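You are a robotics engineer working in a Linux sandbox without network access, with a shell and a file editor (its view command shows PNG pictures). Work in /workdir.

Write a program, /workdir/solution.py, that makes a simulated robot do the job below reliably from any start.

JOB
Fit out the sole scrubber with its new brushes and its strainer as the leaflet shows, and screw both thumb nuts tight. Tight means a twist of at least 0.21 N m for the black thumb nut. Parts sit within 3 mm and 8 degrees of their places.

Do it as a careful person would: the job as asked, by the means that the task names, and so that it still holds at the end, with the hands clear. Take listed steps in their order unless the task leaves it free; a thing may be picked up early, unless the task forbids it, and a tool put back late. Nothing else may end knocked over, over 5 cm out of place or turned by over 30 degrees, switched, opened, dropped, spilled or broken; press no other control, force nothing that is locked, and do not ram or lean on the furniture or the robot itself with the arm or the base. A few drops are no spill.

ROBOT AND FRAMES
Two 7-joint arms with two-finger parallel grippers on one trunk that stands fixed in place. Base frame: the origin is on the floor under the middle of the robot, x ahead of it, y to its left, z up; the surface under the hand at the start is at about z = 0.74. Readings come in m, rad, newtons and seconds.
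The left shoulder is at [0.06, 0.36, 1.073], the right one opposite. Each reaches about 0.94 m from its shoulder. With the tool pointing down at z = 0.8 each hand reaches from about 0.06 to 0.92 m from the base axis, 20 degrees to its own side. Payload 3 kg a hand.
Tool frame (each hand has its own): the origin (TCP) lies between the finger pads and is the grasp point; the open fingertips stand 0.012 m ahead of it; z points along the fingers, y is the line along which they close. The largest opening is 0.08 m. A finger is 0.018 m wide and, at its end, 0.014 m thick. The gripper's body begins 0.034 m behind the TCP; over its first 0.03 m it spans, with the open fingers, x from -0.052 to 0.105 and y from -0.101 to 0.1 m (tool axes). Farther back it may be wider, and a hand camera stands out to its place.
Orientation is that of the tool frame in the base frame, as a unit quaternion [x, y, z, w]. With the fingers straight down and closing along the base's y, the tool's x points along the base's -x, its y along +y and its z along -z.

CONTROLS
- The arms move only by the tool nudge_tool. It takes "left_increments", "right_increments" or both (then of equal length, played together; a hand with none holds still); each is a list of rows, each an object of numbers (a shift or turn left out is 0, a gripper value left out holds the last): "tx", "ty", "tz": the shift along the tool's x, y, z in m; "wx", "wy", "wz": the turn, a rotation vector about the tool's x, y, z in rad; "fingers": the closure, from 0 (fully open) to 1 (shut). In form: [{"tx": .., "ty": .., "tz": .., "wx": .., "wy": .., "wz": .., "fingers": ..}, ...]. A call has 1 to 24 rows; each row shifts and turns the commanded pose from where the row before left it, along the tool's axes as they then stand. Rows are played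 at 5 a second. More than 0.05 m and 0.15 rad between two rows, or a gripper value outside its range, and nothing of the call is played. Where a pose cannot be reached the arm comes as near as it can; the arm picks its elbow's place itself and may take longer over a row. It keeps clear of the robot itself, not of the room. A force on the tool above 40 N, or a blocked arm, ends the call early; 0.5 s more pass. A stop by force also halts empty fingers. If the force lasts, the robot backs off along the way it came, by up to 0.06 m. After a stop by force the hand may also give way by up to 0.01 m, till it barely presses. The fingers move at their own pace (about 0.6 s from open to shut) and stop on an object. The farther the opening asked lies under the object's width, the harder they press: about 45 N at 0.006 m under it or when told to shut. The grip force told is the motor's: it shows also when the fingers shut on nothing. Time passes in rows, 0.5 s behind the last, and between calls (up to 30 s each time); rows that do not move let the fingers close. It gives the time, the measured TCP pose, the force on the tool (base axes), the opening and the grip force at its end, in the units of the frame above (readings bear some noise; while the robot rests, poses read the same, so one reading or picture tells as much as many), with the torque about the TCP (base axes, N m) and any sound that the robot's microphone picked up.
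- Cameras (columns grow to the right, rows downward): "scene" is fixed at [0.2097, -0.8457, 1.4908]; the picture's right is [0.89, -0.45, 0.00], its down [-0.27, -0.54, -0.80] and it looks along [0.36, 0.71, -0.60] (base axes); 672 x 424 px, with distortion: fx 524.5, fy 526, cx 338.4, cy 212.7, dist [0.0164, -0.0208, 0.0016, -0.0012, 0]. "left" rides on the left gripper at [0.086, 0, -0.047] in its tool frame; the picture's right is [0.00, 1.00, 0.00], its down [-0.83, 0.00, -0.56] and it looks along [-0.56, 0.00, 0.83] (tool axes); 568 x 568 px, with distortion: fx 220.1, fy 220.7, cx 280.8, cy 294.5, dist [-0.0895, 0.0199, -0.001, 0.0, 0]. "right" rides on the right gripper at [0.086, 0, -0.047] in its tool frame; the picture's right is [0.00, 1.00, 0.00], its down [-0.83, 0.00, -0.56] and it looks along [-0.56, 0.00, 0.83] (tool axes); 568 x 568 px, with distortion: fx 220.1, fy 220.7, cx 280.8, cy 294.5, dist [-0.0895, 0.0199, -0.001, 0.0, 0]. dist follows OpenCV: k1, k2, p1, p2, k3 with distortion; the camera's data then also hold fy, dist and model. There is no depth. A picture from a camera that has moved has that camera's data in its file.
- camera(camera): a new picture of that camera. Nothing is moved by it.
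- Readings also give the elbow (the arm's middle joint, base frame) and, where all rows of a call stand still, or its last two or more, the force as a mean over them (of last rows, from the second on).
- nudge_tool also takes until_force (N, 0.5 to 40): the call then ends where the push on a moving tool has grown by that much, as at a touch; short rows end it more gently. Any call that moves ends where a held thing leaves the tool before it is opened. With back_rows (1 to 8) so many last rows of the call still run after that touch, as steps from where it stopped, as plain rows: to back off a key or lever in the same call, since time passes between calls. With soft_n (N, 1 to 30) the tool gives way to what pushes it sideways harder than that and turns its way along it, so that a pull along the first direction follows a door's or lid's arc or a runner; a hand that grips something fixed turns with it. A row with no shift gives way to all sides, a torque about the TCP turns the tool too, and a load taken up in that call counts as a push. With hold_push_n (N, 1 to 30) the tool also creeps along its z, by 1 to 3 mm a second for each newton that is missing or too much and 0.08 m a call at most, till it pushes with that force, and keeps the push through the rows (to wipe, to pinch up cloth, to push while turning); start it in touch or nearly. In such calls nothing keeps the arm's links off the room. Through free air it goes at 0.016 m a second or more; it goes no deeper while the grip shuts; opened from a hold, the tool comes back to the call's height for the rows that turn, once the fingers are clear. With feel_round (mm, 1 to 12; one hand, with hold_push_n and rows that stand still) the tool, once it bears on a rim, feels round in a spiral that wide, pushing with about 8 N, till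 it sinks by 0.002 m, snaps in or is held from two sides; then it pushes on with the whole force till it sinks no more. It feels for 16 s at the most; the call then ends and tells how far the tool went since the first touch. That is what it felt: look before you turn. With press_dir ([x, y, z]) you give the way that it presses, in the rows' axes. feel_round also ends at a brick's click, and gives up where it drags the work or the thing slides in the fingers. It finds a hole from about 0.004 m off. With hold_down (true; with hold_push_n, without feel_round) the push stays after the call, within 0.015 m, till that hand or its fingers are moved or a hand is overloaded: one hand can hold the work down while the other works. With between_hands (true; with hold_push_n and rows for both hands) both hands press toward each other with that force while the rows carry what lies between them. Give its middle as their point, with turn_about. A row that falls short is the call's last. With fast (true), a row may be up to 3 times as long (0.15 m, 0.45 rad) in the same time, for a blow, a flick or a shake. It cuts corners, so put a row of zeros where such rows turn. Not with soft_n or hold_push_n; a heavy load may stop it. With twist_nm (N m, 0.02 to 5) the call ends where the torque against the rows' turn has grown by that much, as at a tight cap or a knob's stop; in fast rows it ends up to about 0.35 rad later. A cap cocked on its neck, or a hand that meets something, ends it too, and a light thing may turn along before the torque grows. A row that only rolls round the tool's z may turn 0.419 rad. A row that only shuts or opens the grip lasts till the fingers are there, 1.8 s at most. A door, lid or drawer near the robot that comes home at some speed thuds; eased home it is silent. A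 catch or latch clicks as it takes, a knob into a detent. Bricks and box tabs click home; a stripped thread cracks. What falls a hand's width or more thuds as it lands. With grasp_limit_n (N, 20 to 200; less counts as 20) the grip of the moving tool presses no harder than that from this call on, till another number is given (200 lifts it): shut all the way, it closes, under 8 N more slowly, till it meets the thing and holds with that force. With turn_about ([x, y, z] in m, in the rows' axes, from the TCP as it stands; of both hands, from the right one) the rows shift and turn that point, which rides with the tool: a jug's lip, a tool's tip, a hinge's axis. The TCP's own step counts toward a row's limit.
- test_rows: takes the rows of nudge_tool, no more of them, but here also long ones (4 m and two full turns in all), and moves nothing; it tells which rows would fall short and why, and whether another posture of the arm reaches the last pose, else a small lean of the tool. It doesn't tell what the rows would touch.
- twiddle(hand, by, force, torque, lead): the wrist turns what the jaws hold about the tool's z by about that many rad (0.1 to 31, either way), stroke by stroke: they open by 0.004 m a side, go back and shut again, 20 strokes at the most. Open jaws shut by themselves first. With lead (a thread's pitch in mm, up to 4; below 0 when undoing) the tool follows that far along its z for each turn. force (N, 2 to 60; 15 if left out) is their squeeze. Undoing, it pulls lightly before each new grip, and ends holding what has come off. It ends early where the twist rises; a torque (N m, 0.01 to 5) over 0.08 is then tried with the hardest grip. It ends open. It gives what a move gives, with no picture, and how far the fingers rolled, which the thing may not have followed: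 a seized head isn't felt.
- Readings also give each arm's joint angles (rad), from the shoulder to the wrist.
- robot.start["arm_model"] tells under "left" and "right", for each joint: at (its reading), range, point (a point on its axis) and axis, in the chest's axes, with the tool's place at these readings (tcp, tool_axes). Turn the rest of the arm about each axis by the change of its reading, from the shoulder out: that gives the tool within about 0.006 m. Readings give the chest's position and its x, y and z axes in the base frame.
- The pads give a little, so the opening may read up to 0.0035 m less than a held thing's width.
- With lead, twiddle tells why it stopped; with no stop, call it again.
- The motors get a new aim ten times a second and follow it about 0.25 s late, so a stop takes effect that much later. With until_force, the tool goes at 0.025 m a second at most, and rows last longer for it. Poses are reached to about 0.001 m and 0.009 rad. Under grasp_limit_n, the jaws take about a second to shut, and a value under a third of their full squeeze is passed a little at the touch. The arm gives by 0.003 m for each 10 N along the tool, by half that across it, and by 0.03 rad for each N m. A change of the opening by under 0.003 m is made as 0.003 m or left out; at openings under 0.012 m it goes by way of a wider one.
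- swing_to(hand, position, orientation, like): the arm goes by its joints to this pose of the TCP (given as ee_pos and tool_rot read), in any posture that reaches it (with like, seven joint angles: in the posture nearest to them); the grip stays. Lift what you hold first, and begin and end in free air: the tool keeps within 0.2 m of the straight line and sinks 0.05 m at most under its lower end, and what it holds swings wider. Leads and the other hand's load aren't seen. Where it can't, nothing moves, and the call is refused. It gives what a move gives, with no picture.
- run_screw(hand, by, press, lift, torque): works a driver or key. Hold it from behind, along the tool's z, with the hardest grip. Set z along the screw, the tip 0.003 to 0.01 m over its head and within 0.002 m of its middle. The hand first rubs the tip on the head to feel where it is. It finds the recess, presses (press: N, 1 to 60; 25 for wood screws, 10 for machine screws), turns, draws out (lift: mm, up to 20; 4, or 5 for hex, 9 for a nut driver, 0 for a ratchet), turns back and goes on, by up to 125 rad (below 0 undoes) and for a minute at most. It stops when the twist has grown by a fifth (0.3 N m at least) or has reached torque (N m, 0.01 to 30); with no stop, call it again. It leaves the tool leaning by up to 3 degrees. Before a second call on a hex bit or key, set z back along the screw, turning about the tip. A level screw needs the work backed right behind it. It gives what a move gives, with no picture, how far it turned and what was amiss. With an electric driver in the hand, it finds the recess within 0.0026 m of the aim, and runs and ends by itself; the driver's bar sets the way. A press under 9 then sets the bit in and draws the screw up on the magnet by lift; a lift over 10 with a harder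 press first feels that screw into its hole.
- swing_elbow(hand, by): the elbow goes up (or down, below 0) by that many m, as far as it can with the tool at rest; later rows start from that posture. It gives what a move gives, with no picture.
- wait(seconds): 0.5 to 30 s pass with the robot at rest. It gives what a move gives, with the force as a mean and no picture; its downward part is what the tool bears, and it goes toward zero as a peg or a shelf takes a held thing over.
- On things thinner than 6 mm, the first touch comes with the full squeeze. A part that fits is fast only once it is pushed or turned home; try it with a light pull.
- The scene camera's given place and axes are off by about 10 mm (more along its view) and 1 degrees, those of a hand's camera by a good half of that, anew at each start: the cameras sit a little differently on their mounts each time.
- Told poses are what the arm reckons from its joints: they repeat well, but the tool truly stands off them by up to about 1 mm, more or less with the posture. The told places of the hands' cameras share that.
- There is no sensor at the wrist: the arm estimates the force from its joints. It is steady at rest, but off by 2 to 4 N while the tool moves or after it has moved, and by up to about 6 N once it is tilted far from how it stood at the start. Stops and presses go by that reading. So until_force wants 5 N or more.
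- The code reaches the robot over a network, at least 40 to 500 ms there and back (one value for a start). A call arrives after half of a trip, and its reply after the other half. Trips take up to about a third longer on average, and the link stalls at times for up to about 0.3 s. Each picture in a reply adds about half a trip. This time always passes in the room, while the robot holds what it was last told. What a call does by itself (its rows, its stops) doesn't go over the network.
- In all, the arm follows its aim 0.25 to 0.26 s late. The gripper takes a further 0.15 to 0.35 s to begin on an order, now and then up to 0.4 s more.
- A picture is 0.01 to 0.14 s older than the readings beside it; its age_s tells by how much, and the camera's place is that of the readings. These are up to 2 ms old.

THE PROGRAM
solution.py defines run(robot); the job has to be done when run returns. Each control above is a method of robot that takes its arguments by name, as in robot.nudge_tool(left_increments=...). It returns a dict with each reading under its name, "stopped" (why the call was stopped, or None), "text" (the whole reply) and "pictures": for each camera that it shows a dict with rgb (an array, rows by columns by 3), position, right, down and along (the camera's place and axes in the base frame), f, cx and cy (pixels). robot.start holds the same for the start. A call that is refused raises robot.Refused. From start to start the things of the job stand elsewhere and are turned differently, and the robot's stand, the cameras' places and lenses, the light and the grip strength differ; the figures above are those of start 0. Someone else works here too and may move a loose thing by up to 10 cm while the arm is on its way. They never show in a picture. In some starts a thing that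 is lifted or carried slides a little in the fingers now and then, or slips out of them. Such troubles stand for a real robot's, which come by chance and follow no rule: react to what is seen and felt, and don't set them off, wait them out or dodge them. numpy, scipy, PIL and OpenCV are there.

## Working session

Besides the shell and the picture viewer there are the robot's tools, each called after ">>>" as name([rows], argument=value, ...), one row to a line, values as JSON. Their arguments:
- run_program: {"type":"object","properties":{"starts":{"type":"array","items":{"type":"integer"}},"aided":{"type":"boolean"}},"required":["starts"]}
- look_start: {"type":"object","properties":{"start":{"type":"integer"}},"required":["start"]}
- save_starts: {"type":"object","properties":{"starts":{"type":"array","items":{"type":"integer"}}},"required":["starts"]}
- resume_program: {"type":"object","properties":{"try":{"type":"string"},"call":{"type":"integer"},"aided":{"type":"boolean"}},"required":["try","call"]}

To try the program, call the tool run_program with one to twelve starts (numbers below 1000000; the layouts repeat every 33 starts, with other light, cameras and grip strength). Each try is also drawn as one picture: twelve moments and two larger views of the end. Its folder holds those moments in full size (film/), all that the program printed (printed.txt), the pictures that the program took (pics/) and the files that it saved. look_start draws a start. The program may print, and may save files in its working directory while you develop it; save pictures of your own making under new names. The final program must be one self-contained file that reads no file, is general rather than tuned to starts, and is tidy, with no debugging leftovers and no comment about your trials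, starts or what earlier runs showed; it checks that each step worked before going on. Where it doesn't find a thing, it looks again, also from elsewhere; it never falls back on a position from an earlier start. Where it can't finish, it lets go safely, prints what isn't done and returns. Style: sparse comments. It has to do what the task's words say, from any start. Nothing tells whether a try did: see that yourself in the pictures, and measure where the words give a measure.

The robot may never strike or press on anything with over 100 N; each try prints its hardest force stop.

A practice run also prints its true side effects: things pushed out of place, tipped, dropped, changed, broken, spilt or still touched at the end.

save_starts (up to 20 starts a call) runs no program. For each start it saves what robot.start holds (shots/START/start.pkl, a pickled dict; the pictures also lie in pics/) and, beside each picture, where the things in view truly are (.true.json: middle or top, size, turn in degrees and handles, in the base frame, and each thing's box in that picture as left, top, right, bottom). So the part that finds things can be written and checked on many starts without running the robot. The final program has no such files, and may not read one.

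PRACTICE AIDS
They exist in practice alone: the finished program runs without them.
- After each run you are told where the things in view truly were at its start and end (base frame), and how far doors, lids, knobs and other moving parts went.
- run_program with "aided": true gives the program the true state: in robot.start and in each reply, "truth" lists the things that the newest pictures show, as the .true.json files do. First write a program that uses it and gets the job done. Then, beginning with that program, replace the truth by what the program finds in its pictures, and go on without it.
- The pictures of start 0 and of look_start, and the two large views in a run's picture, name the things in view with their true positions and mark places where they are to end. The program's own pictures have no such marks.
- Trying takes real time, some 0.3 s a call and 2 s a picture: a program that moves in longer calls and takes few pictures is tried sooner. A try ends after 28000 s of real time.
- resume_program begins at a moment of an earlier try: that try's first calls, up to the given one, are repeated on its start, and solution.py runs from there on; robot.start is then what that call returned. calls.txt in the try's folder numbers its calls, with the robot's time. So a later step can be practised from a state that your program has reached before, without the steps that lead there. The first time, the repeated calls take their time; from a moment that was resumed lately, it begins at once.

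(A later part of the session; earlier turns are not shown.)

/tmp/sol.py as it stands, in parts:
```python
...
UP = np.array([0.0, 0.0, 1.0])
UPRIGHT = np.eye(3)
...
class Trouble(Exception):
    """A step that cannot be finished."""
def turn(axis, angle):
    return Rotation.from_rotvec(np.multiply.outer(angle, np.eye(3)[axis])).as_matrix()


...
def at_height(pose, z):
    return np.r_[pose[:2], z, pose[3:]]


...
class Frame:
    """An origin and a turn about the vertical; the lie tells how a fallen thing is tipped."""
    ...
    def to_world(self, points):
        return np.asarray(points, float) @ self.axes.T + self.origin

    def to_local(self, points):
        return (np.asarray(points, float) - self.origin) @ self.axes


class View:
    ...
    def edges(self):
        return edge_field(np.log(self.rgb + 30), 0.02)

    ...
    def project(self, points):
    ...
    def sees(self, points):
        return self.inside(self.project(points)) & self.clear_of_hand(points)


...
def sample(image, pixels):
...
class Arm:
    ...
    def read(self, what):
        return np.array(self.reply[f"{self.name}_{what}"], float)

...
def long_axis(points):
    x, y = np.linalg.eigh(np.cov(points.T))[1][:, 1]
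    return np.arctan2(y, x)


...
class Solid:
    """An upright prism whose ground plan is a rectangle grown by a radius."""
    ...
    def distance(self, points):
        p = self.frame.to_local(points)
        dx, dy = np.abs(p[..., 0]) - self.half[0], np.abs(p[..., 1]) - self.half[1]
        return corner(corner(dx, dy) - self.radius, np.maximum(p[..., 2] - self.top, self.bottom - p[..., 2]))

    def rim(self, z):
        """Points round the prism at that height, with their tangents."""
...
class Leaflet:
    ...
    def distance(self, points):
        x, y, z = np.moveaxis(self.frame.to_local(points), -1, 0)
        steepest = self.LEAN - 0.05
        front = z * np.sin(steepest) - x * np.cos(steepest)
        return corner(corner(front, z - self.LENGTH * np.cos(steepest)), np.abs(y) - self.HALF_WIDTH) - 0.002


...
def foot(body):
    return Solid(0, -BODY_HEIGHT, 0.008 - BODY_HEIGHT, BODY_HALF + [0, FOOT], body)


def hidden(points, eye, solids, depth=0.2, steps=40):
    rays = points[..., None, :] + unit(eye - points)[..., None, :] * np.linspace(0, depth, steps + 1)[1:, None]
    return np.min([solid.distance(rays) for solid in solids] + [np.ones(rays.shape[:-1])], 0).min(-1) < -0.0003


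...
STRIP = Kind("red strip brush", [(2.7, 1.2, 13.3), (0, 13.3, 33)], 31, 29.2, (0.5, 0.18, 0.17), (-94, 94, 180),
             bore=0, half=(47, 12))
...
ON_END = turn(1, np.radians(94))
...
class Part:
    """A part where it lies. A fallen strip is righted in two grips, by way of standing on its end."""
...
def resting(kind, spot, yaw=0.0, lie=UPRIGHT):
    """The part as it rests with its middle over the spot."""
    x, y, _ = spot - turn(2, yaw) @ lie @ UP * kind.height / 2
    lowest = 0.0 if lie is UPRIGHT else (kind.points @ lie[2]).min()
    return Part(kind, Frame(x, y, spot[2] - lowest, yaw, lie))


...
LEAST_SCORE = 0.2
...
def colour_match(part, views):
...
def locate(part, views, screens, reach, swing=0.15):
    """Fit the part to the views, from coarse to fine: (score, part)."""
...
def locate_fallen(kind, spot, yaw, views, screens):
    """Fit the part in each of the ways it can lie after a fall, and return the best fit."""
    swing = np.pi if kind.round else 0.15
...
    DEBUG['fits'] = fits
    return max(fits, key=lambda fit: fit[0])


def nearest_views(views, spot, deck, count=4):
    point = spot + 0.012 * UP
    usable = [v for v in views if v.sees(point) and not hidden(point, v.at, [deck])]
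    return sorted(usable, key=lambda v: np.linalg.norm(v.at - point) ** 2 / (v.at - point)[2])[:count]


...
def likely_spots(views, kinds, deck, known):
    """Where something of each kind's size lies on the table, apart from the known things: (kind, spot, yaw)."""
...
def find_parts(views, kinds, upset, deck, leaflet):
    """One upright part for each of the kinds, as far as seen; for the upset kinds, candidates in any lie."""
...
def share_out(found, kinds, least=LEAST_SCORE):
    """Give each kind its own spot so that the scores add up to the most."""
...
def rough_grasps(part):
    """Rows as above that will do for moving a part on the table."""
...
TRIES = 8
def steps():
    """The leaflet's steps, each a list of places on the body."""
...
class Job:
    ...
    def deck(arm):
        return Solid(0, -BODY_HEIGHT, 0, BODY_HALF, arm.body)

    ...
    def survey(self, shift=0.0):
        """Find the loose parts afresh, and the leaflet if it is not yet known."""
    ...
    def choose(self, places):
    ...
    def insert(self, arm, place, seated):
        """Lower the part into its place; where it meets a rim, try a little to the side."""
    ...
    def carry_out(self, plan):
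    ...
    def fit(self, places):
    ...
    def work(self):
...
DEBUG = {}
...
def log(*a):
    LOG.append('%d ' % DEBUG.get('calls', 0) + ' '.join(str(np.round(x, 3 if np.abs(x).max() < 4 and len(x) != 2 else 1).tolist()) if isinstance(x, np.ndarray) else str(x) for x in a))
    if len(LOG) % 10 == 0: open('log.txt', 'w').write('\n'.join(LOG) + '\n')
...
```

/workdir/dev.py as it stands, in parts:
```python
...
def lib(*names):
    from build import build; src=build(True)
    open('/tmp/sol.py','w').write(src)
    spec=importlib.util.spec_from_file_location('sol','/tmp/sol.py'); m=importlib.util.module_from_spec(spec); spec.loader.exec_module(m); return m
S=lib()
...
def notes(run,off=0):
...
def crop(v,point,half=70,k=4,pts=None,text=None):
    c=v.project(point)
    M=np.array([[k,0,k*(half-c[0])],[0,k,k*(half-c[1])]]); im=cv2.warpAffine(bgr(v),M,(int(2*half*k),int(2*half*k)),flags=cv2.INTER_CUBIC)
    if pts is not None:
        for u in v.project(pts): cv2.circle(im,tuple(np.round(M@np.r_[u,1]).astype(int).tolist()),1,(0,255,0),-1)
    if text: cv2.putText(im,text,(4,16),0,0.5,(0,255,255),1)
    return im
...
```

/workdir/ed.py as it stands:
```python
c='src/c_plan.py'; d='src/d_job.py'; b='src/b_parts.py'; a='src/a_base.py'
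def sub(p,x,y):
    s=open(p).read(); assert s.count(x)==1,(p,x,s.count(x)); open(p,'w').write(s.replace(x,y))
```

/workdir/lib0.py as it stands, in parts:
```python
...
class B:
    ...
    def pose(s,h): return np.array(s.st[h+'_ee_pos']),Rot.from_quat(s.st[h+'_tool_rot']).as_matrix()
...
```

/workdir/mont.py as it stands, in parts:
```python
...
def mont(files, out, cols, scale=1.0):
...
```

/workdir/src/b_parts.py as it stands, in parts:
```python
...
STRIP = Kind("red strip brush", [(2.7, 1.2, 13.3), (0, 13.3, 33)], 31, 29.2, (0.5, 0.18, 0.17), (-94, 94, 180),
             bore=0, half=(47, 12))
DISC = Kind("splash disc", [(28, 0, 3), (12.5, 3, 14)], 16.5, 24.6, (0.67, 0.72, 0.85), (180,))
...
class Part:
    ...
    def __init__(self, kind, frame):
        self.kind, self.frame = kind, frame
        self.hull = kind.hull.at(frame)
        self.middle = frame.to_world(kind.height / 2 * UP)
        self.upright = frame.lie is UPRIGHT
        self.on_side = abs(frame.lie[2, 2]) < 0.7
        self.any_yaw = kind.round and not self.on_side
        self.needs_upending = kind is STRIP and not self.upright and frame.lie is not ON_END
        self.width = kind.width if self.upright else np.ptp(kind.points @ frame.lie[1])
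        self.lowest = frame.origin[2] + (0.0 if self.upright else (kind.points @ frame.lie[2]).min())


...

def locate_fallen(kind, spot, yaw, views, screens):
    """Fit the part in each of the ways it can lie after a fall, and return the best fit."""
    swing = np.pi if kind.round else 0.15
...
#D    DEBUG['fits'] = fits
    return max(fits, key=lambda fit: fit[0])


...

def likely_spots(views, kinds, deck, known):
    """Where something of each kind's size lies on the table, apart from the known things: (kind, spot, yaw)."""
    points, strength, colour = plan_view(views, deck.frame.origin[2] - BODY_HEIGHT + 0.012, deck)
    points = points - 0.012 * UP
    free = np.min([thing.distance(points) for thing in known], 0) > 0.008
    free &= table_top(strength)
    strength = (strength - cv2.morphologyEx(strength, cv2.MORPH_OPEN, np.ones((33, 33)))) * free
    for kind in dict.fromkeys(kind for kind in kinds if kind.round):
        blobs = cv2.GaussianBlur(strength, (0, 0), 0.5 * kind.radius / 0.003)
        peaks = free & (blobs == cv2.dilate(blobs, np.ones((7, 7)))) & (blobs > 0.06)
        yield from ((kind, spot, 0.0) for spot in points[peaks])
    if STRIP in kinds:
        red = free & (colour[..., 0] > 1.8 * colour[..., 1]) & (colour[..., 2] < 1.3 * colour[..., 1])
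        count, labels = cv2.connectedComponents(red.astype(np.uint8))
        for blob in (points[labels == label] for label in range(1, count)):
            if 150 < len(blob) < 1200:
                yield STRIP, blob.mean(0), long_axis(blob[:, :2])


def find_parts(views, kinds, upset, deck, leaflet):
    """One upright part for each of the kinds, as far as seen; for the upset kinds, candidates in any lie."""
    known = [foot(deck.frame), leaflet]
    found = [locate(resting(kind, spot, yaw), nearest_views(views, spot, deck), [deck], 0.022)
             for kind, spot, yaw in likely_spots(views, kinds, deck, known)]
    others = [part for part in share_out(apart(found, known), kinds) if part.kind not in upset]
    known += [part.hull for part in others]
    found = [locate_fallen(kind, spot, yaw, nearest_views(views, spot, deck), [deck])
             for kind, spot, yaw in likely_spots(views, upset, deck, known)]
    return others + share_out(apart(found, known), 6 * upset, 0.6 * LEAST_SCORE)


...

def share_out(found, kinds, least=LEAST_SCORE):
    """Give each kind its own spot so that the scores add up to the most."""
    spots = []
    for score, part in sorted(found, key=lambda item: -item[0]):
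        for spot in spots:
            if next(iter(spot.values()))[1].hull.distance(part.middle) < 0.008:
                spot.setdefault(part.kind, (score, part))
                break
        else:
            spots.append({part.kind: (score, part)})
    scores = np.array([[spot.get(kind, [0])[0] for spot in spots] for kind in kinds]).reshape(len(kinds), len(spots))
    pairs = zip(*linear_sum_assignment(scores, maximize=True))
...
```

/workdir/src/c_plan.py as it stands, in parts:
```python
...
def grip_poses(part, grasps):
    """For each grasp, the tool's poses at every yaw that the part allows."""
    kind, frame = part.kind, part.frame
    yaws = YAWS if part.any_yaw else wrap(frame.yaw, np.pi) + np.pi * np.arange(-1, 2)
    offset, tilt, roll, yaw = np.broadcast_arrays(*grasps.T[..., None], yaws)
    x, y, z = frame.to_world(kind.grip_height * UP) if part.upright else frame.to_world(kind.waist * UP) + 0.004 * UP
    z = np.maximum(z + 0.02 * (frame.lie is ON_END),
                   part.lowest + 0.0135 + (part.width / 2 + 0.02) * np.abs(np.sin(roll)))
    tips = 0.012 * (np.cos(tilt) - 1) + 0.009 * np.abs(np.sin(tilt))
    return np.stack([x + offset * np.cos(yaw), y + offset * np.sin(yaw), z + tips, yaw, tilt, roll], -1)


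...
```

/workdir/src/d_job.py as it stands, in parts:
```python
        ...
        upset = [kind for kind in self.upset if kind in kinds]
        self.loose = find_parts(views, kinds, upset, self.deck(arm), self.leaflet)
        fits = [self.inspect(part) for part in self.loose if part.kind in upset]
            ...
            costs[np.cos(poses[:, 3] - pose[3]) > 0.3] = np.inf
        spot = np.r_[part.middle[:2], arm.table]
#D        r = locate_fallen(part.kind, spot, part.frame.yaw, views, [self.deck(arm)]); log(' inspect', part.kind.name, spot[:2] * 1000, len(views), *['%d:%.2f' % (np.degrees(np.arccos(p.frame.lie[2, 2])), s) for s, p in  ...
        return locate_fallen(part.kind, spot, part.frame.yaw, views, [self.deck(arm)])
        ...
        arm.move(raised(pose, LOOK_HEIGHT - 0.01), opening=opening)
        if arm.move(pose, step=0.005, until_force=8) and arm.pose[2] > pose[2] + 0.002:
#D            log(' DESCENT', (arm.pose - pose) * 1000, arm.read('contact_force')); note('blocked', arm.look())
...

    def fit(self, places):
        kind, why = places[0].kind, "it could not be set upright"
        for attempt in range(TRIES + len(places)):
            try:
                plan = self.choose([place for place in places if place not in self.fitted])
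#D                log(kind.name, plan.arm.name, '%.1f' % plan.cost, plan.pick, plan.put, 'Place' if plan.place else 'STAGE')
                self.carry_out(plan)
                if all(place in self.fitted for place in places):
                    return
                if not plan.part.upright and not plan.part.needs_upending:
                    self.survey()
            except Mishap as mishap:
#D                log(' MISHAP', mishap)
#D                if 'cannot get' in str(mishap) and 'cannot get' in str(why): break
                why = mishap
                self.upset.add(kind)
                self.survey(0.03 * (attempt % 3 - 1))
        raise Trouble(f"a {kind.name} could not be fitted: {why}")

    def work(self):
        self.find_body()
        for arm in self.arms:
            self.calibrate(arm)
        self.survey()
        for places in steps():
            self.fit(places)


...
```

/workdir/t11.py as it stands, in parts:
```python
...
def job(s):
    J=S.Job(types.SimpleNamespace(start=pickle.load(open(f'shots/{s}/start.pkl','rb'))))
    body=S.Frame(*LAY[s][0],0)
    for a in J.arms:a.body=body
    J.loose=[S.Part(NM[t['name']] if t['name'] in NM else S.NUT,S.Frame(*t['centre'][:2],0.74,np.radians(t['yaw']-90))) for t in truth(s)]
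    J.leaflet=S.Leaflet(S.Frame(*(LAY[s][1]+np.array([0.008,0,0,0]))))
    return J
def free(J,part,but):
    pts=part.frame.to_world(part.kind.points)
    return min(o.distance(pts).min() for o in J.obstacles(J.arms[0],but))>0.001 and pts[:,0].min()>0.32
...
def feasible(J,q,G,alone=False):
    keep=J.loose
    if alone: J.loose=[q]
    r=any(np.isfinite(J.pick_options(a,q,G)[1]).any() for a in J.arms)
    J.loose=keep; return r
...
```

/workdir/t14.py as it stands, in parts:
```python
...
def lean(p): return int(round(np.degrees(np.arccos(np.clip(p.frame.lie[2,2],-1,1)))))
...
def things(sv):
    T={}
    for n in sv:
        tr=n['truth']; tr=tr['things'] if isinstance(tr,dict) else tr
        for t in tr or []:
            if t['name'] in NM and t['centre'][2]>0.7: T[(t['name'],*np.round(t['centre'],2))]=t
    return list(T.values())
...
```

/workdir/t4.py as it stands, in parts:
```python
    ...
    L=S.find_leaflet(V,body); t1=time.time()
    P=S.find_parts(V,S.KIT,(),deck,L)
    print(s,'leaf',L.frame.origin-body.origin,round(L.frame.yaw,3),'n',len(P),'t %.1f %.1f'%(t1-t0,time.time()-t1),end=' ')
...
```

View /workdir/v/a.png

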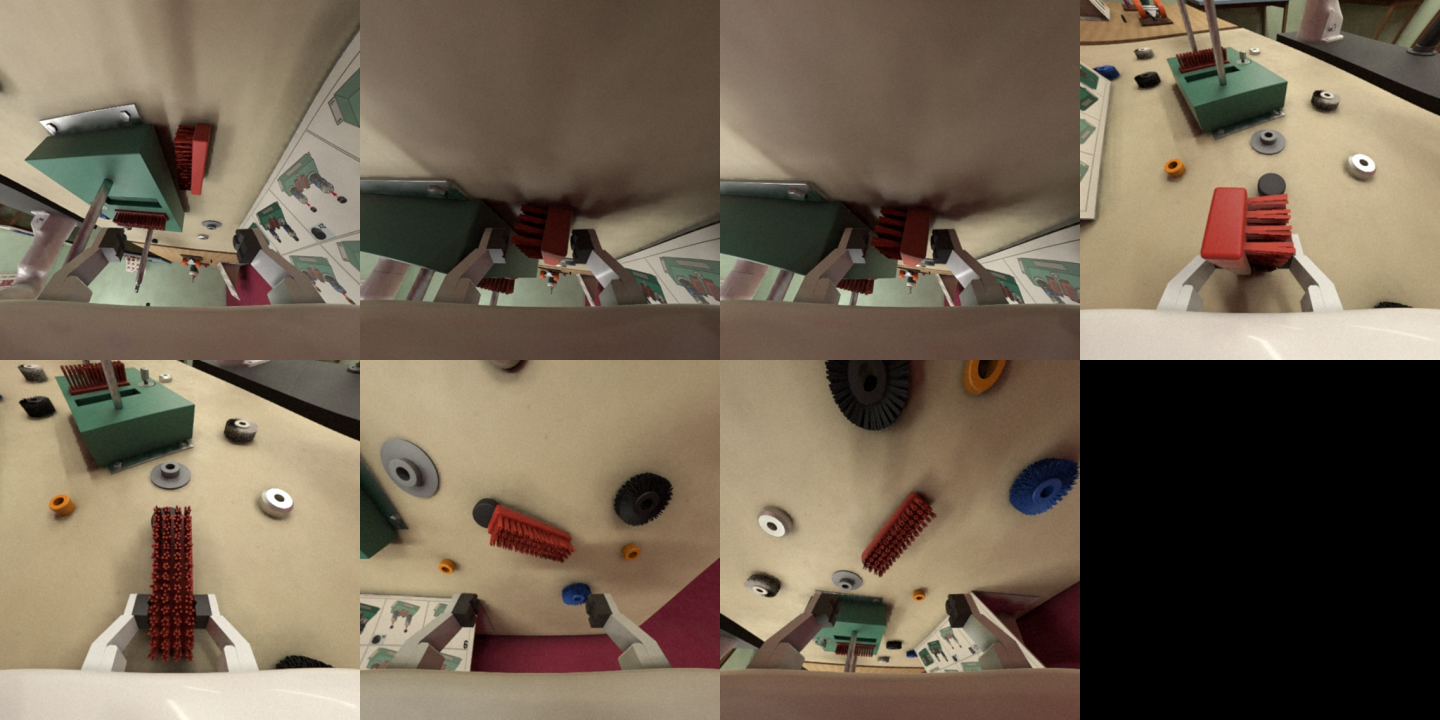

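View /workdir/v/b.png

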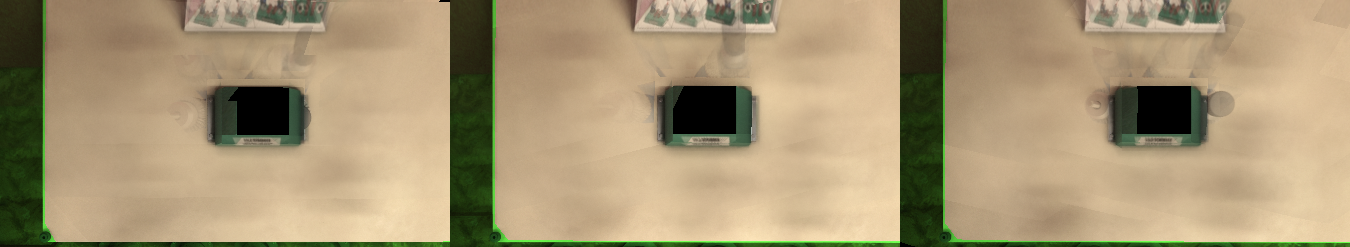

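```bash
cd /workdir && cat > /tmp/q.py <<'EOF'
import sys; sys.path.insert(0,'/workdir')
from t14 import *
from itertools import groupby
def contrast(part,views):
    out=[]
    for solid in part.kind.solids:
        mid=(solid.bottom+solid.top)/2
        pts=np.r_[solid.rim(mid)[0],solid.rim(solid.bottom)[0]*[0.8,0.5,1],solid.rim(solid.top)[0]*[0.8,0.5,1]]
        vals=[]
        for v in views:
            w=part.frame.to_world(pts); sh=~S.hidden(pts,part.frame.to_local(v.at),part.kind.solids,0.03,12)&v.sees(w)
            vals+=list(S.sample(v.edges[...,2],v.project(w[sh])))
        out.append(np.mean(vals) if vals else np.nan)
    return out
for run,off in (('019_start15',0),('019_start29',0),('019_start4',0),('023_start1',147),('026_start6',0),('026_start7',0),('026_start8',0)):
    NN=[n for n in notes(run,off) if n['label']=='insp' and n.part.kind is S.STRIP]
    for key,g in groupby(NN,key=lambda n:tuple(n.part.middle)):
        g=list(g); p=g[0].part; V=[n.v for n in g]; deck=S.Solid(0,-0.05,0,S.BODY_HALF,g[0].body)
        t=[t.get('tilt',0) for t in g[0]['truth'] if np.hypot(*(p.middle-t['centre'])[:2])<0.015]
        S.locate_fallen(S.STRIP,np.r_[p.middle[:2],deck.frame.origin[2]-0.05],p.frame.yaw,V,[deck])
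        print(run,g[0]['call'],t,' | '.join('%d: %.2f b%.2f r%.2f'%(lean(q),s,*contrast(q,V)) for s,q in S.DEBUG['fits']))
        for n in g: n.pop('_v')
EOF
python /tmp/q.py
```

```text
019_start15 261 [0] 0: 0.44 b0.47 r0.40 | 94: 0.33 b0.42 r0.42 | 94: 0.40 b0.41 r0.46 | 180: 0.31 b0.46 r0.47
019_start15 270 [180] 0: 0.26 b0.33 r0.19 | 94: 0.25 b0.46 r0.25 | 94: 0.27 b0.37 r0.40 | 180: 0.36 b0.29 r0.39
019_start15 336 [0] 0: 0.46 b0.46 r0.41 | 94: 0.20 b0.40 r0.44 | 94: 0.28 b0.46 r0.50 | 180: 0.39 b0.43 r0.30
019_start15 343 [0] 0: 0.44 b0.47 r0.42 | 94: 0.27 b0.44 r0.38 | 94: 0.39 b0.44 r0.43 | 180: 0.34 b0.45 r0.46
019_start29 771 [0] 0: 0.56 b0.41 r0.45 | 94: 0.27 b0.54 r0.43 | 94: 0.30 b0.46 r0.45 | 180: 0.32 b0.43 r0.39
019_start29 777 [94] 0: 0.20 b0.22 r0.37 | 94: 0.34 b0.44 r0.23 | 94: 0.52 b0.29 r0.50 | 180: 0.19 b0.37 r0.26
019_start29 824 [0] 0: 0.53 b0.41 r0.46 | 94: 0.27 b0.56 r0.42 | 94: 0.28 b0.46 r0.42 | 180: 0.37 b0.46 r0.41
019_start29 830 [94] 0: 0.20 b0.22 r0.33 | 94: 0.37 b0.40 r0.25 | 94: 0.51 b0.29 r0.44 | 180: 0.17 b0.35 r0.24
019_start4 886 [0] 0: 0.46 b0.41 r0.45 | 94: 0.32 b0.34 r0.41 | 94: 0.39 b0.49 r0.47 | 180: 0.45 b0.47 r0.42
019_start4 892 [94] 0: 0.26 b0.30 r0.28 | 94: 0.38 b0.42 r0.25 | 94: 0.56 b0.29 r0.37 | 180: 0.23 b0.31 r0.26
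019_start4 939 [0] 0: 0.50 b0.47 r0.45 | 94: 0.33 b0.42 r0.39 | 94: 0.32 b0.41 r0.36 | 180: 0.43 b0.45 r0.40
019_start4 945 [94] 0: 0.27 b0.26 r0.27 | 94: 0.34 b0.37 r0.27 | 94: 0.56 b0.28 r0.40 | 180: 0.23 b0.30 r0.29
023_start1 41 [94] 0: 0.17 b0.49 r0.33 | 94: 0.42 b0.20 r0.43 | 94: 0.24 b0.41 r0.29 | 180: 0.19 b0.40 r0.41
023_start1 107 [94] 0: 0.19 b0.35 r0.33 | 94: 0.52 b0.24 r0.48 | 94: 0.38 b0.34 r0.25 | 180: 0.21 b0.30 r0.26
023_start1 171 [94] 0: 0.21 b0.25 r0.35 | 94: 0.42 b0.26 r0.44 | 94: 0.22 b0.39 r0.23 | 180: 0.21 b0.28 r0.30
023_start1 236 [94] 0: 0.21 b0.35 r0.32 | 94: 0.46 b0.28 r0.43 | 94: 0.31 b0.34 r0.36 | 180: 0.25 b0.30 r0.36
023_start1 300 [94] 0: 0.19 b0.27 r0.29 | 94: 0.44 b0.29 r0.41 | 94: 0.30 b0.38 r0.29 | 180: 0.22 b0.34 r0.29
023_start1 364 [94] 0: 0.24 b0.34 r0.33 | 94: 0.43 b0.30 r0.40 | 94: 0.30 b0.32 r0.33 | 180: 0.25 b0.35 r0.37
023_start1 429 [94] 0: 0.20 b0.29 r0.28 | 94: 0.46 b0.29 r0.43 | 94: 0.33 b0.35 r0.34 | 180: 0.22 b0.33 r0.26
023_start1 493 [94] 0: 0.22 b0.34 r0.37 | 94: 0.48 b0.29 r0.43 | 94: 0.32 b0.34 r0.36 | 180: 0.24 b0.35 r0.33
023_start1 559 [94] 0: 0.20 b0.30 r0.30 | 94: 0.48 b0.30 r0.46 | 94: 0.33 b0.33 r0.39 | 180: 0.23 b0.37 r0.36
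023_start1 619 [94] 0: 0.20 b0.34 r0.31 | 94: 0.46 b0.28 r0.41 | 94: 0.31 b0.38 r0.30 | 180: 0.23 b0.33 r0.25
023_start1 686 [94] 0: 0.19 b0.27 r0.31 | 94: 0.46 b0.29 r0.41 | 94: 0.32 b0.31 r0.35 | 180: 0.24 b0.37 r0.21
026_start6 237 [0] 0: 0.39 b0.47 r0.40 | 94: 0.25 b0.36 r0.39 | 94: 0.25 b0.44 r0.52 | 180: 0.32 b0.49 r0.35
026_start6 244 [0] 0: 0.54 b0.32 r0.46 | 94: 0.27 b0.48 r0.38 | 94: 0.33 b0.46 r0.50 | 180: 0.29 b0.48 r0.44
026_start6 332 [0] 0: 0.38 b0.54 r0.39 | 94: 0.25 b0.35 r0.38 | 94: 0.29 b0.43 r0.53 | 180: 0.27 b0.50 r0.35
026_start7 231 [0] 0: 0.48 b0.38 r0.39 | 94: 0.38 b0.36 r0.35 | 94: 0.37 b0.38 r0.40 | 180: 0.39 b0.39 r0.32
026_start7 240 [94] 0: 0.30 b0.46 r0.28 | 94: 0.48 b0.36 r0.39 | 94: 0.35 b0.41 r0.28 | 180: 0.23 b0.31 r0.47
026_start7 295 [0] 0: 0.49 b0.39 r0.41 | 94: 0.30 b0.42 r0.40 | 94: 0.33 b0.43 r0.42 | 180: 0.24 b0.43 r0.33
026_start7 301 [94] 0: 0.29 b0.47 r0.28 | 94: 0.47 b0.35 r0.40 | 94: 0.36 b0.41 r0.30 | 180: 0.24 b0.33 r0.44
026_start7 377 [94] 0: 0.29 b0.51 r0.28 | 94: 0.50 b0.35 r0.40 | 94: 0.36 b0.44 r0.31 | 180: 0.25 b0.34 r0.40
026_start7 429 [94] 0: 0.29 b0.48 r0.28 | 94: 0.49 b0.37 r0.41 | 94: 0.37 b0.42 r0.29 | 180: 0.25 b0.32 r0.44
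026_start7 510 [0] 0: 0.53 b0.46 r0.44 | 94: 0.26 b0.45 r0.42 | 94: 0.29 b0.43 r0.43 | 180: 0.32 b0.51 r0.53
026_start7 567 [180] 0: 0.17 b0.44 r0.19 | 94: 0.18 b0.35 r0.29 | 94: 0.21 b0.38 r0.33 | 180: 0.24 b0.24 r0.37
026_start7 650 [0] 0: 0.51 b0.46 r0.44 | 94: 0.27 b0.45 r0.36 | 94: 0.28 b0.49 r0.43 | 180: 0.32 b0.45 r0.45
026_start8 297 [0] 0: 0.54 b0.51 r0.40 | 94: 0.34 b0.46 r0.45 | 94: 0.37 b0.42 r0.37 | 180: 0.39 b0.44 r0.60
026_start8 304 [94] 0: 0.32 b0.36 r0.36 | 94: 0.34 b0.39 r0.27 | 94: 0.50 b0.28 r0.41 | 180: 0.29 b0.36 r0.42
026_start8 406 [13] 0: 0.21 b0.36 r0.43 | 94: 0.32 b0.44 r0.42 | 94: 0.30 b0.42 r0.41 | 180: 0.22 b0.43 r0.44
026_start8 462 [13] 0: 0.24 b0.41 r0.45 | 94: 0.27 b0.48 r0.38 | 94: 0.29 b0.42 r0.41 | 180: 0.27 b0.43 r0.42
026_start8 519 [12] 0: 0.30 b0.42 r0.46 | 94: 0.30 b0.38 r0.49 | 94: 0.30 b0.41 r0.42 | 180: 0.30 b0.44 r0.36
026_start8 574 [12] 0: 0.29 b0.54 r0.42 | 94: 0.28 b0.42 r0.52 | 94: 0.25 b0.43 r0.43 | 180: 0.30 b0.45 r0.42
026_start8 654 [180] 0: 0.31 b0.39 r0.28 | 94: 0.27 b0.44 r0.36 | 94: 0.24 b0.40 r0.43 | 180: 0.38 b0.34 r0.37
```

```bash
cd /workdir && cat > /tmp/q.py <<'EOF'
import sys; sys.path.insert(0,'/workdir')
from t14 import *
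from itertools import groupby
ims=[]
for run,call in (('019_start15',270),('026_start7',567),('026_start8',654),('026_start6',332),('026_start7',240)):
    NN=[n for n in notes(run) if n['label']=='insp' and call<=n['call']<call+5]
    p=NN[0].part; V=[n.v for n in NN]; deck=S.Solid(0,-0.05,0,S.BODY_HALF,NN[0].body)
    s,q=S.locate_fallen(S.STRIP,np.r_[p.middle[:2],deck.frame.origin[2]-0.05],p.frame.yaw,V,[deck])
    t=[t for t in NN[0]['truth'] if np.hypot(*(p.middle-t['centre'])[:2])<0.015][0]
    print(s,S.colour_match(q,V),q.middle,t['centre'],np.degrees(q.frame.yaw),t['yaw'],deck.frame.origin[2])
    for v in V:
        k=q.kind; eye=q.frame.to_local(v.at); sh=~S.hidden(k.points,eye,k.solids,0.03,12)&~S.hidden(k.points,eye,k.solids,-0.03,12)
        ims.append(crop(v,q.middle,80,2.1,q.frame.to_world(k.points[sh])))
mont(ims,'v/a.png',4)
EOF
python /tmp/q.py
```

```text
0.362460183751242 0.6889582255066018 [0.385 0.39  0.757] [0.384, 0.391, 0.757] -142.90114835879632 -53.0 0.7901720797629158
0.2361231169243541 0.5115930194580016 [0.715 0.207 0.757] [0.715, 0.208, 0.757] 114.00508354542772 24.0 0.7903231556346545
0.3809160616500485 0.7601202602529585 [0.561 0.507 0.756] [0.561, 0.506, 0.757] -159.59979641242754 110.0 0.7896058943323582
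0.377718134757049 0.840043585191049 [0.849 0.215 0.756] [0.848, 0.215, 0.757] -165.31869621532354 105.0 0.7894051800848647
0.48311813066626486 0.8614522749411063 [0.736 0.021 0.755] [0.735, 0.021, 0.755] 83.35783228121223 -7.0 0.7903290167541525
```

View /workdir/v/a.png

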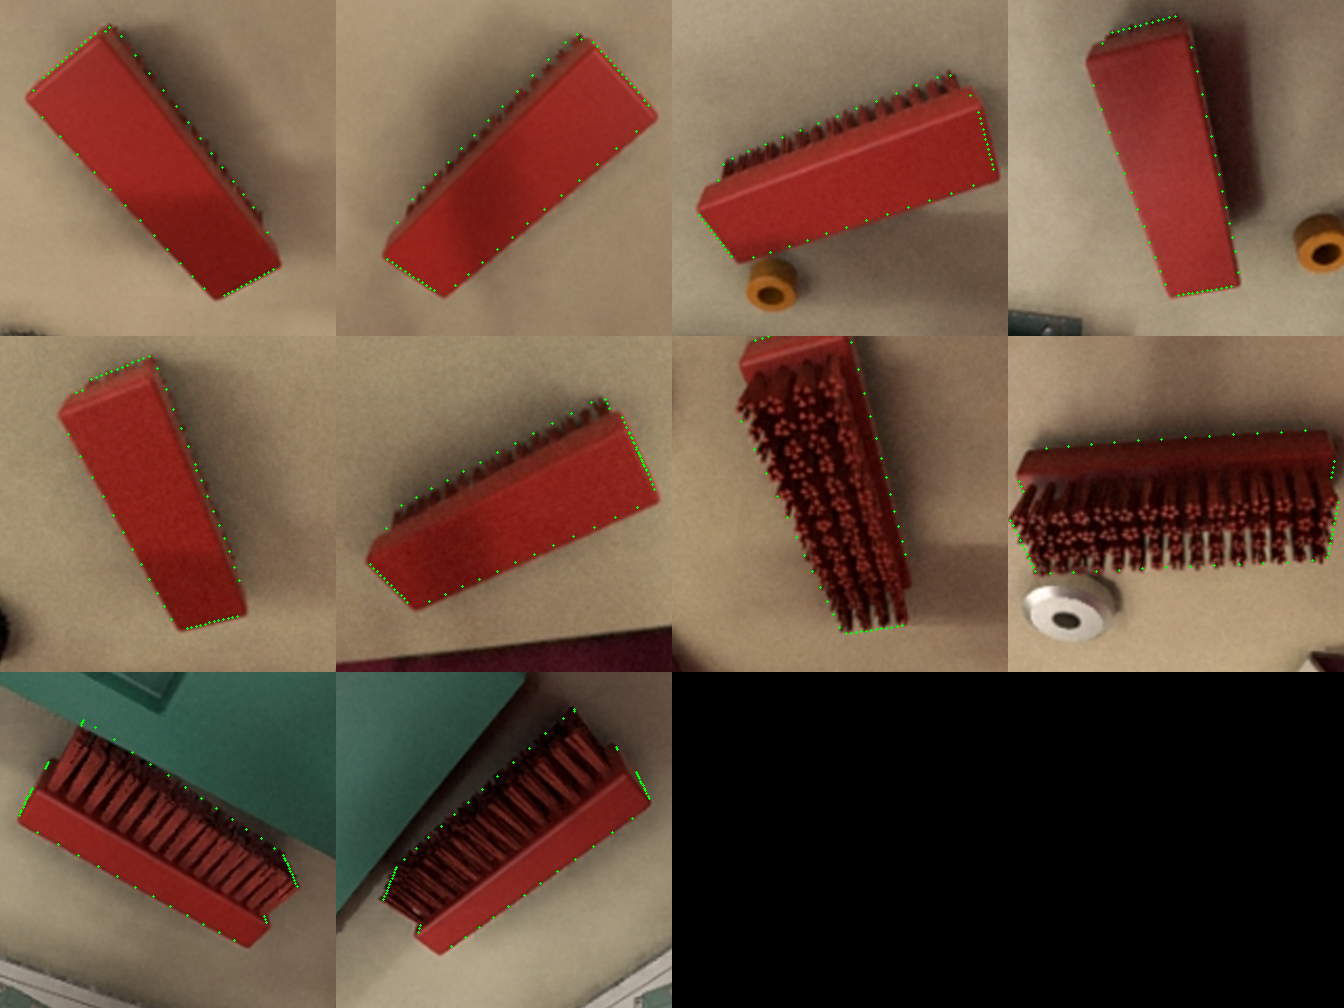

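```bash
cd /workdir && cat > /tmp/p.py <<'EOF'
from ed import *
sub(b,"bore=0, half=(47, 12))","bore=0, half=(47, 12), shiny=True)")
sub(b,'''def locate_fallen(kind, spot, yaw, views, screens):
    """Fit the part in each of the ways it can lie after a fall, and return the best fit."""
    swing = np.pi if kind.round else 0.15
    fits = [locate(resting(kind, spot, yaw, lie), views, screens, 0.016, swing) for lie in (UPRIGHT, *kind.falls)]
#D    DEBUG['fits'] = fits
    return max(fits, key=lambda fit: fit[0])
''','''def locate_fallen(part, views, screens):
    """Fit the part in each of the ways it can lie after a fall, and return the best fit."""
    kind = part.kind
    lies = [UPRIGHT, *kind.falls] + [ON_END] * (part.frame.lie is ON_END)
    fits = [locate(resting(kind, part.spot, part.frame.yaw, lie), views, screens, 0.016, np.pi if kind.round else 0.15)
            for lie in lies]
#D    DEBUG['fits'] = fits
    return max(fits, key=lambda fit: fit[0] * (1.1 if fit[1].upright else 1))
''')
sub(b,'''        self.lowest = frame.origin[2] + (0.0 if self.upright else (kind.points @ frame.lie[2]).min())
''','''        self.spot = at_height(self.middle, frame.origin[2] + (kind.points @ frame.lie[2]).min() * (not self.upright))
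''')
s=open(b).read(); i=s.index('def find_parts('); j=s.index('def share_out(')
open(b,'w').write(s[:i]+'''def find_parts(views, kinds, upset, earlier, deck, leaflet):
    """One part for each of the kinds, as far as seen; for the upset kinds, candidates in any lie."""
    known = [foot(deck.frame), leaflet]
    guesses = [*earlier, *likely_parts(views, kinds, deck, known)]
    found = [locate(part, nearest_views(views, part.spot, deck), [deck], 0.022) for part in guesses]
    others = [part for part in share_out(apart(found, known), kinds) if part.kind not in upset]
    known += [part.hull for part in others]
    guesses = [part for part in earlier if part.kind in upset] + list(likely_parts(views, upset, deck, known))
    found = [locate_fallen(part, nearest_views(views, part.spot, deck), [deck]) for part in guesses]
    return others + share_out(apart(found, known), 6 * upset, 0.6 * LEAST_SCORE)


def apart(found, things):
    return [(score, part) for score, part in found
            if min(thing.distance(part.spot + 0.005 * UP) for thing in things) > 0.005]


'''+s[j:])
sub(b,'''def likely_spots(views, kinds, deck, known):
    """Where something of each kind's size lies on the table, apart from the known things: (kind, spot, yaw)."""''','''def likely_parts(views, kinds, deck, known):
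    """A guess wherever something of a kind's size lies on the table, apart from the known things."""''')
sub(b,"yield from ((kind, spot, 0.0) for spot in points[peaks])","yield from (resting(kind, spot) for spot in points[peaks])")
sub(b,"yield STRIP, blob.mean(0), long_axis(blob[:, :2])","yield resting(STRIP, blob.mean(0), long_axis(blob[:, :2]))")
sub(c,"part.lowest + 0.0135","part.spot[2] + 0.0135")
sub(d,"find_parts(views, kinds, upset, self.deck(arm), self.leaflet)","find_parts(views, kinds, upset, self.loose, self.deck(arm), self.leaflet)")
sub(d,"        spot = np.r_[part.middle[:2], arm.table]\n","")
s=open(d).read().replace("locate_fallen(part.kind, spot, part.frame.yaw, views,","locate_fallen(part, views,").replace("part.kind.name, spot[:2] * 1000","part.kind.name, part.spot[:2] * 1000").replace("np.hypot(*(spot - t['centre'])[:2])","np.hypot(*(r[1].spot - t['centre'])[:2])"); open(d,'w').write(s)
sub(d,"arm.pose[2] > pose[2] + 0.002:","arm.pose[2] > pose[2] + (0.003 if plan.place else 0.007):")
s=open(d).read(); i=s.index('    def fit(self'); j=s.index('    def work(')
open(d,'w').write(s[:i]+'''    def fit(self, places):
        kind, mishaps = places[0].kind, []
        for _ in range(3 * TRIES):
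            try:
                plan = self.choose([place for place in places if place not in self.fitted])
#D                log(kind.name, plan.arm.name, '%.1f' % plan.cost, plan.pick, plan.put, 'Place' if plan.place else 'STAGE')
                self.carry_out(plan)
                if all(place in self.fitted for place in places):
                    return
                if not plan.part.upright and not plan.part.needs_upending:
                    self.survey()
            except Mishap as mishap:
#D                log(' MISHAP', mishap)
#D                if len(mishaps) > 1 and all('cannot get' in str(m) or 'none is' in str(m) for m in mishaps[-2:] + [mishap]): mishaps = [mishap] * TRIES
                mishaps.append(mishap)
                if len(mishaps) > TRIES:
                    raise Trouble(f"a {kind.name} could not be fitted: {mishap}") from None
                self.upset.add(kind)
                self.survey(0.03 * (len(mishaps) % 3 - 1))
        raise Trouble(f"a {kind.name} could not be set upright")

'''+s[j:])
EOF
python /tmp/p.py; grep -n "lowest" src/*.py | cut -c1-170
cat > t18.py <<'EOF'
# how often an on-side round part cannot be taken, with and without a grip on its faces
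from t11 import *
from t14 import lean
N=np.zeros(4,int)
for s in map(int,sys.argv[1:]):
    rng=np.random.default_rng(s); J=job(s)
    for places in S.steps():
        for place in places:
            ps=[p for p in J.loose if p.kind is place.kind] 
            p=ps[rng.integers(len(ps))] if ps else S.resting(place.kind,np.array([rng.uniform(0.45,0.85),rng.uniform(-0.5,0.5),0.74]))
            if ps: J.loose.remove(p)
            if place.kind.round and place.kind is not S.DISC:
                for _ in range(20):
                    q=S.resting(p.kind,p.spot+np.r_[rng.normal(0,0.1,2),0],rng.uniform(0,6.28),p.kind.falls[0])
                    if free(J,q,None) and abs(q.spot[1])<0.62: break
                else: continue
                q2=S.Part(q.kind,S.Frame(*q.frame.origin,q.frame.yaw+np.pi/2,S.turn(2,-np.pi/2)@q.frame.lie))
                a=feasible(J,q,S.rough_grasps(q),True); b=a or feasible(J,q2,S.rough_grasps(q2),True)
                u=S.resting(p.kind,q.spot); c=b or feasible(J,u,S.rough_grasps(u),True)
                N+=[1,not a,not b,not c]
            J.fitted.append(place)
print(N)
EOF
(timeout 570 python t18.py $(seq 0 15) > /tmp/o1 2>&1 &  timeout 570 python t18.py $(seq 16 32) > /tmp/o2 2>&1; wait; cat /tmp/o1 /tmp/o2)
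```

```text
src/b_parts.py:129:    lowest = 0.0 if lie is UPRIGHT else (kind.points @ lie[2]).min()
src/b_parts.py:130:    return Part(kind, Frame(x, y, spot[2] - lowest, yaw, lie))
src/c_plan.py:140:    lowest = np.maximum(standing, (hand[:, 3] + 0.002 - heights @ hand[:, :3].T).max(1))
src/c_plan.py:141:    costs = (lean / 0.15) ** 2 + (lowest - standing) / 0.0015 + 3 * tilts ** 2
src/c_plan.py:144:    return costs[k], np.array([x, y, lowest[k], 0, tilts[k], 0])
[240   8   6   6]
Traceback (most recent call last):
  File "/workdir/t18.py", line 2, in <module>
    from t11 import *
  File "/workdir/t11.py", line 2, in <module>
    from dev import *
  File "/workdir/dev.py", line 24, in <module>
    NM={'splash disc':S.DISC,'black brush ring':S.BLACK_RING,'blue brush ring':S.BLUE_RING,'white brush ring':S.WHITE_RING,'orange spacer':S.SPACER,'clamp flange':S.FLANGE,'red strip brush':S.STRIP,'drain strainer':S.STRAINER}
                      ^^^^^^
AttributeError: module 'sol' has no attribute 'DISC'
```

```bash
cd /workdir && sed -i "s#open('/tmp/sol.py','w').write(src)#import os; f='/tmp/sol%d.py'%os.getpid(); open(f,'w').write(src)#; s#spec_from_file_location('sol','/tmp/sol.py')#spec_from_file_location('sol',f)#" dev.py && sed -i "s/S.find_parts(V,S.KIT,(),deck,L)/S.find_parts(V,S.KIT,[],[],deck,L)/" t4.py && sed -i "s/    return others + share_out(apart/#D    if not upset: return others\n    return others + share_out(apart/" src/b_parts.py && (timeout 500 python t4.py 26 3 10 > /tmp/o1 2>&1 & timeout 500 python t4.py 12 20 27 > /tmp/o2 2>&1; wait; cat /tmp/o1 /tmp/o2); python mkexp.py e2.py
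```

```text
26 leaf [ 0.253  0.02  -0.05 ] -0.032 n 19 t 0.9 5.8 strips [array([0.1, 1.6]), array([ 0.3, -0.7])] worst 1.9 mm 0.012
   low 0.27 white ring; 0.36 black ring; 0.38 white ring | margin 0.1 white ring splash disc; 0.13 white ring splash disc | false 0.05 thumb nut 1.04 0.21; 0.01 spacer 0.72 -0.05
3 leaf [ 0.25  0.   -0.05] 0.002 n 19 t 0.7 6.4 strips [array([1.8, 1.5]), array([ 0.2, -0.1])] worst 2.3 mm 0.003
   low 0.35 black ring; 0.39 black ring; 0.43 blue ring | margin 0.18 black ring thumb nut; 0.2 clamp flange splash disc | false 0.1 strainer 0.73 0.08; 0.0 thumb nut 0.87 0.66
10 leaf [ 0.256  0.004 -0.05 ] -0.007 n 19 t 0.8 6.1 strips [array([-0.9, -0.7]), array([0.2, 0.2])] worst 1.6 mm 0.004
   low 0.39 black ring; 0.39 clamp flange; 0.42 strainer | margin 0.16 clamp flange splash disc; 0.17 strainer clamp flange | false 0.12 clamp flange 0.91 0.67; 0.06 strainer 0.73 0.14
12 leaf [ 0.233 -0.017 -0.05 ] 0.0 n 19 t 0.9 6.2 strips [array([1.4, 0.1]), array([-0.7, -0.3])] worst 3.6 mm 0.006
   low 0.31 black ring; 0.31 strainer; 0.31 white ring | margin 0.11 white ring splash disc; 0.15 strainer clamp flange | false 0.13 strainer 0.33 -0.52; 0.13 clamp flange 0.4 -0.52
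20 leaf [ 0.256 -0.013 -0.05 ] -0.019 n 19 t 0.8 6.8 strips [array([-1.4,  0.5]), array([-1.2,  0.7])] worst 1.8 mm 0.016
   low 0.38 black ring; 0.44 white ring; 0.45 blue ring | margin 0.15 black ring thumb nut; 0.17 white ring splash disc | false 0.21 strainer 0.28 -0.14; 0.18 strainer 0.28 -0.25
27 leaf [ 0.253  0.094 -0.05 ] 0.023 n 19 t 0.8 6.5 strips [array([ 0.2, -1.2]), array([0.8, 0.9])] worst 2.4 mm 0.014
   low 0.35 black ring; 0.4 white ring; 0.43 black ring | margin 0.15 strainer clamp flange; 0.15 white ring splash disc | false 0.02 thumb nut 0.73 0.05; 0.0 thumb nut 1.03 0.5
```

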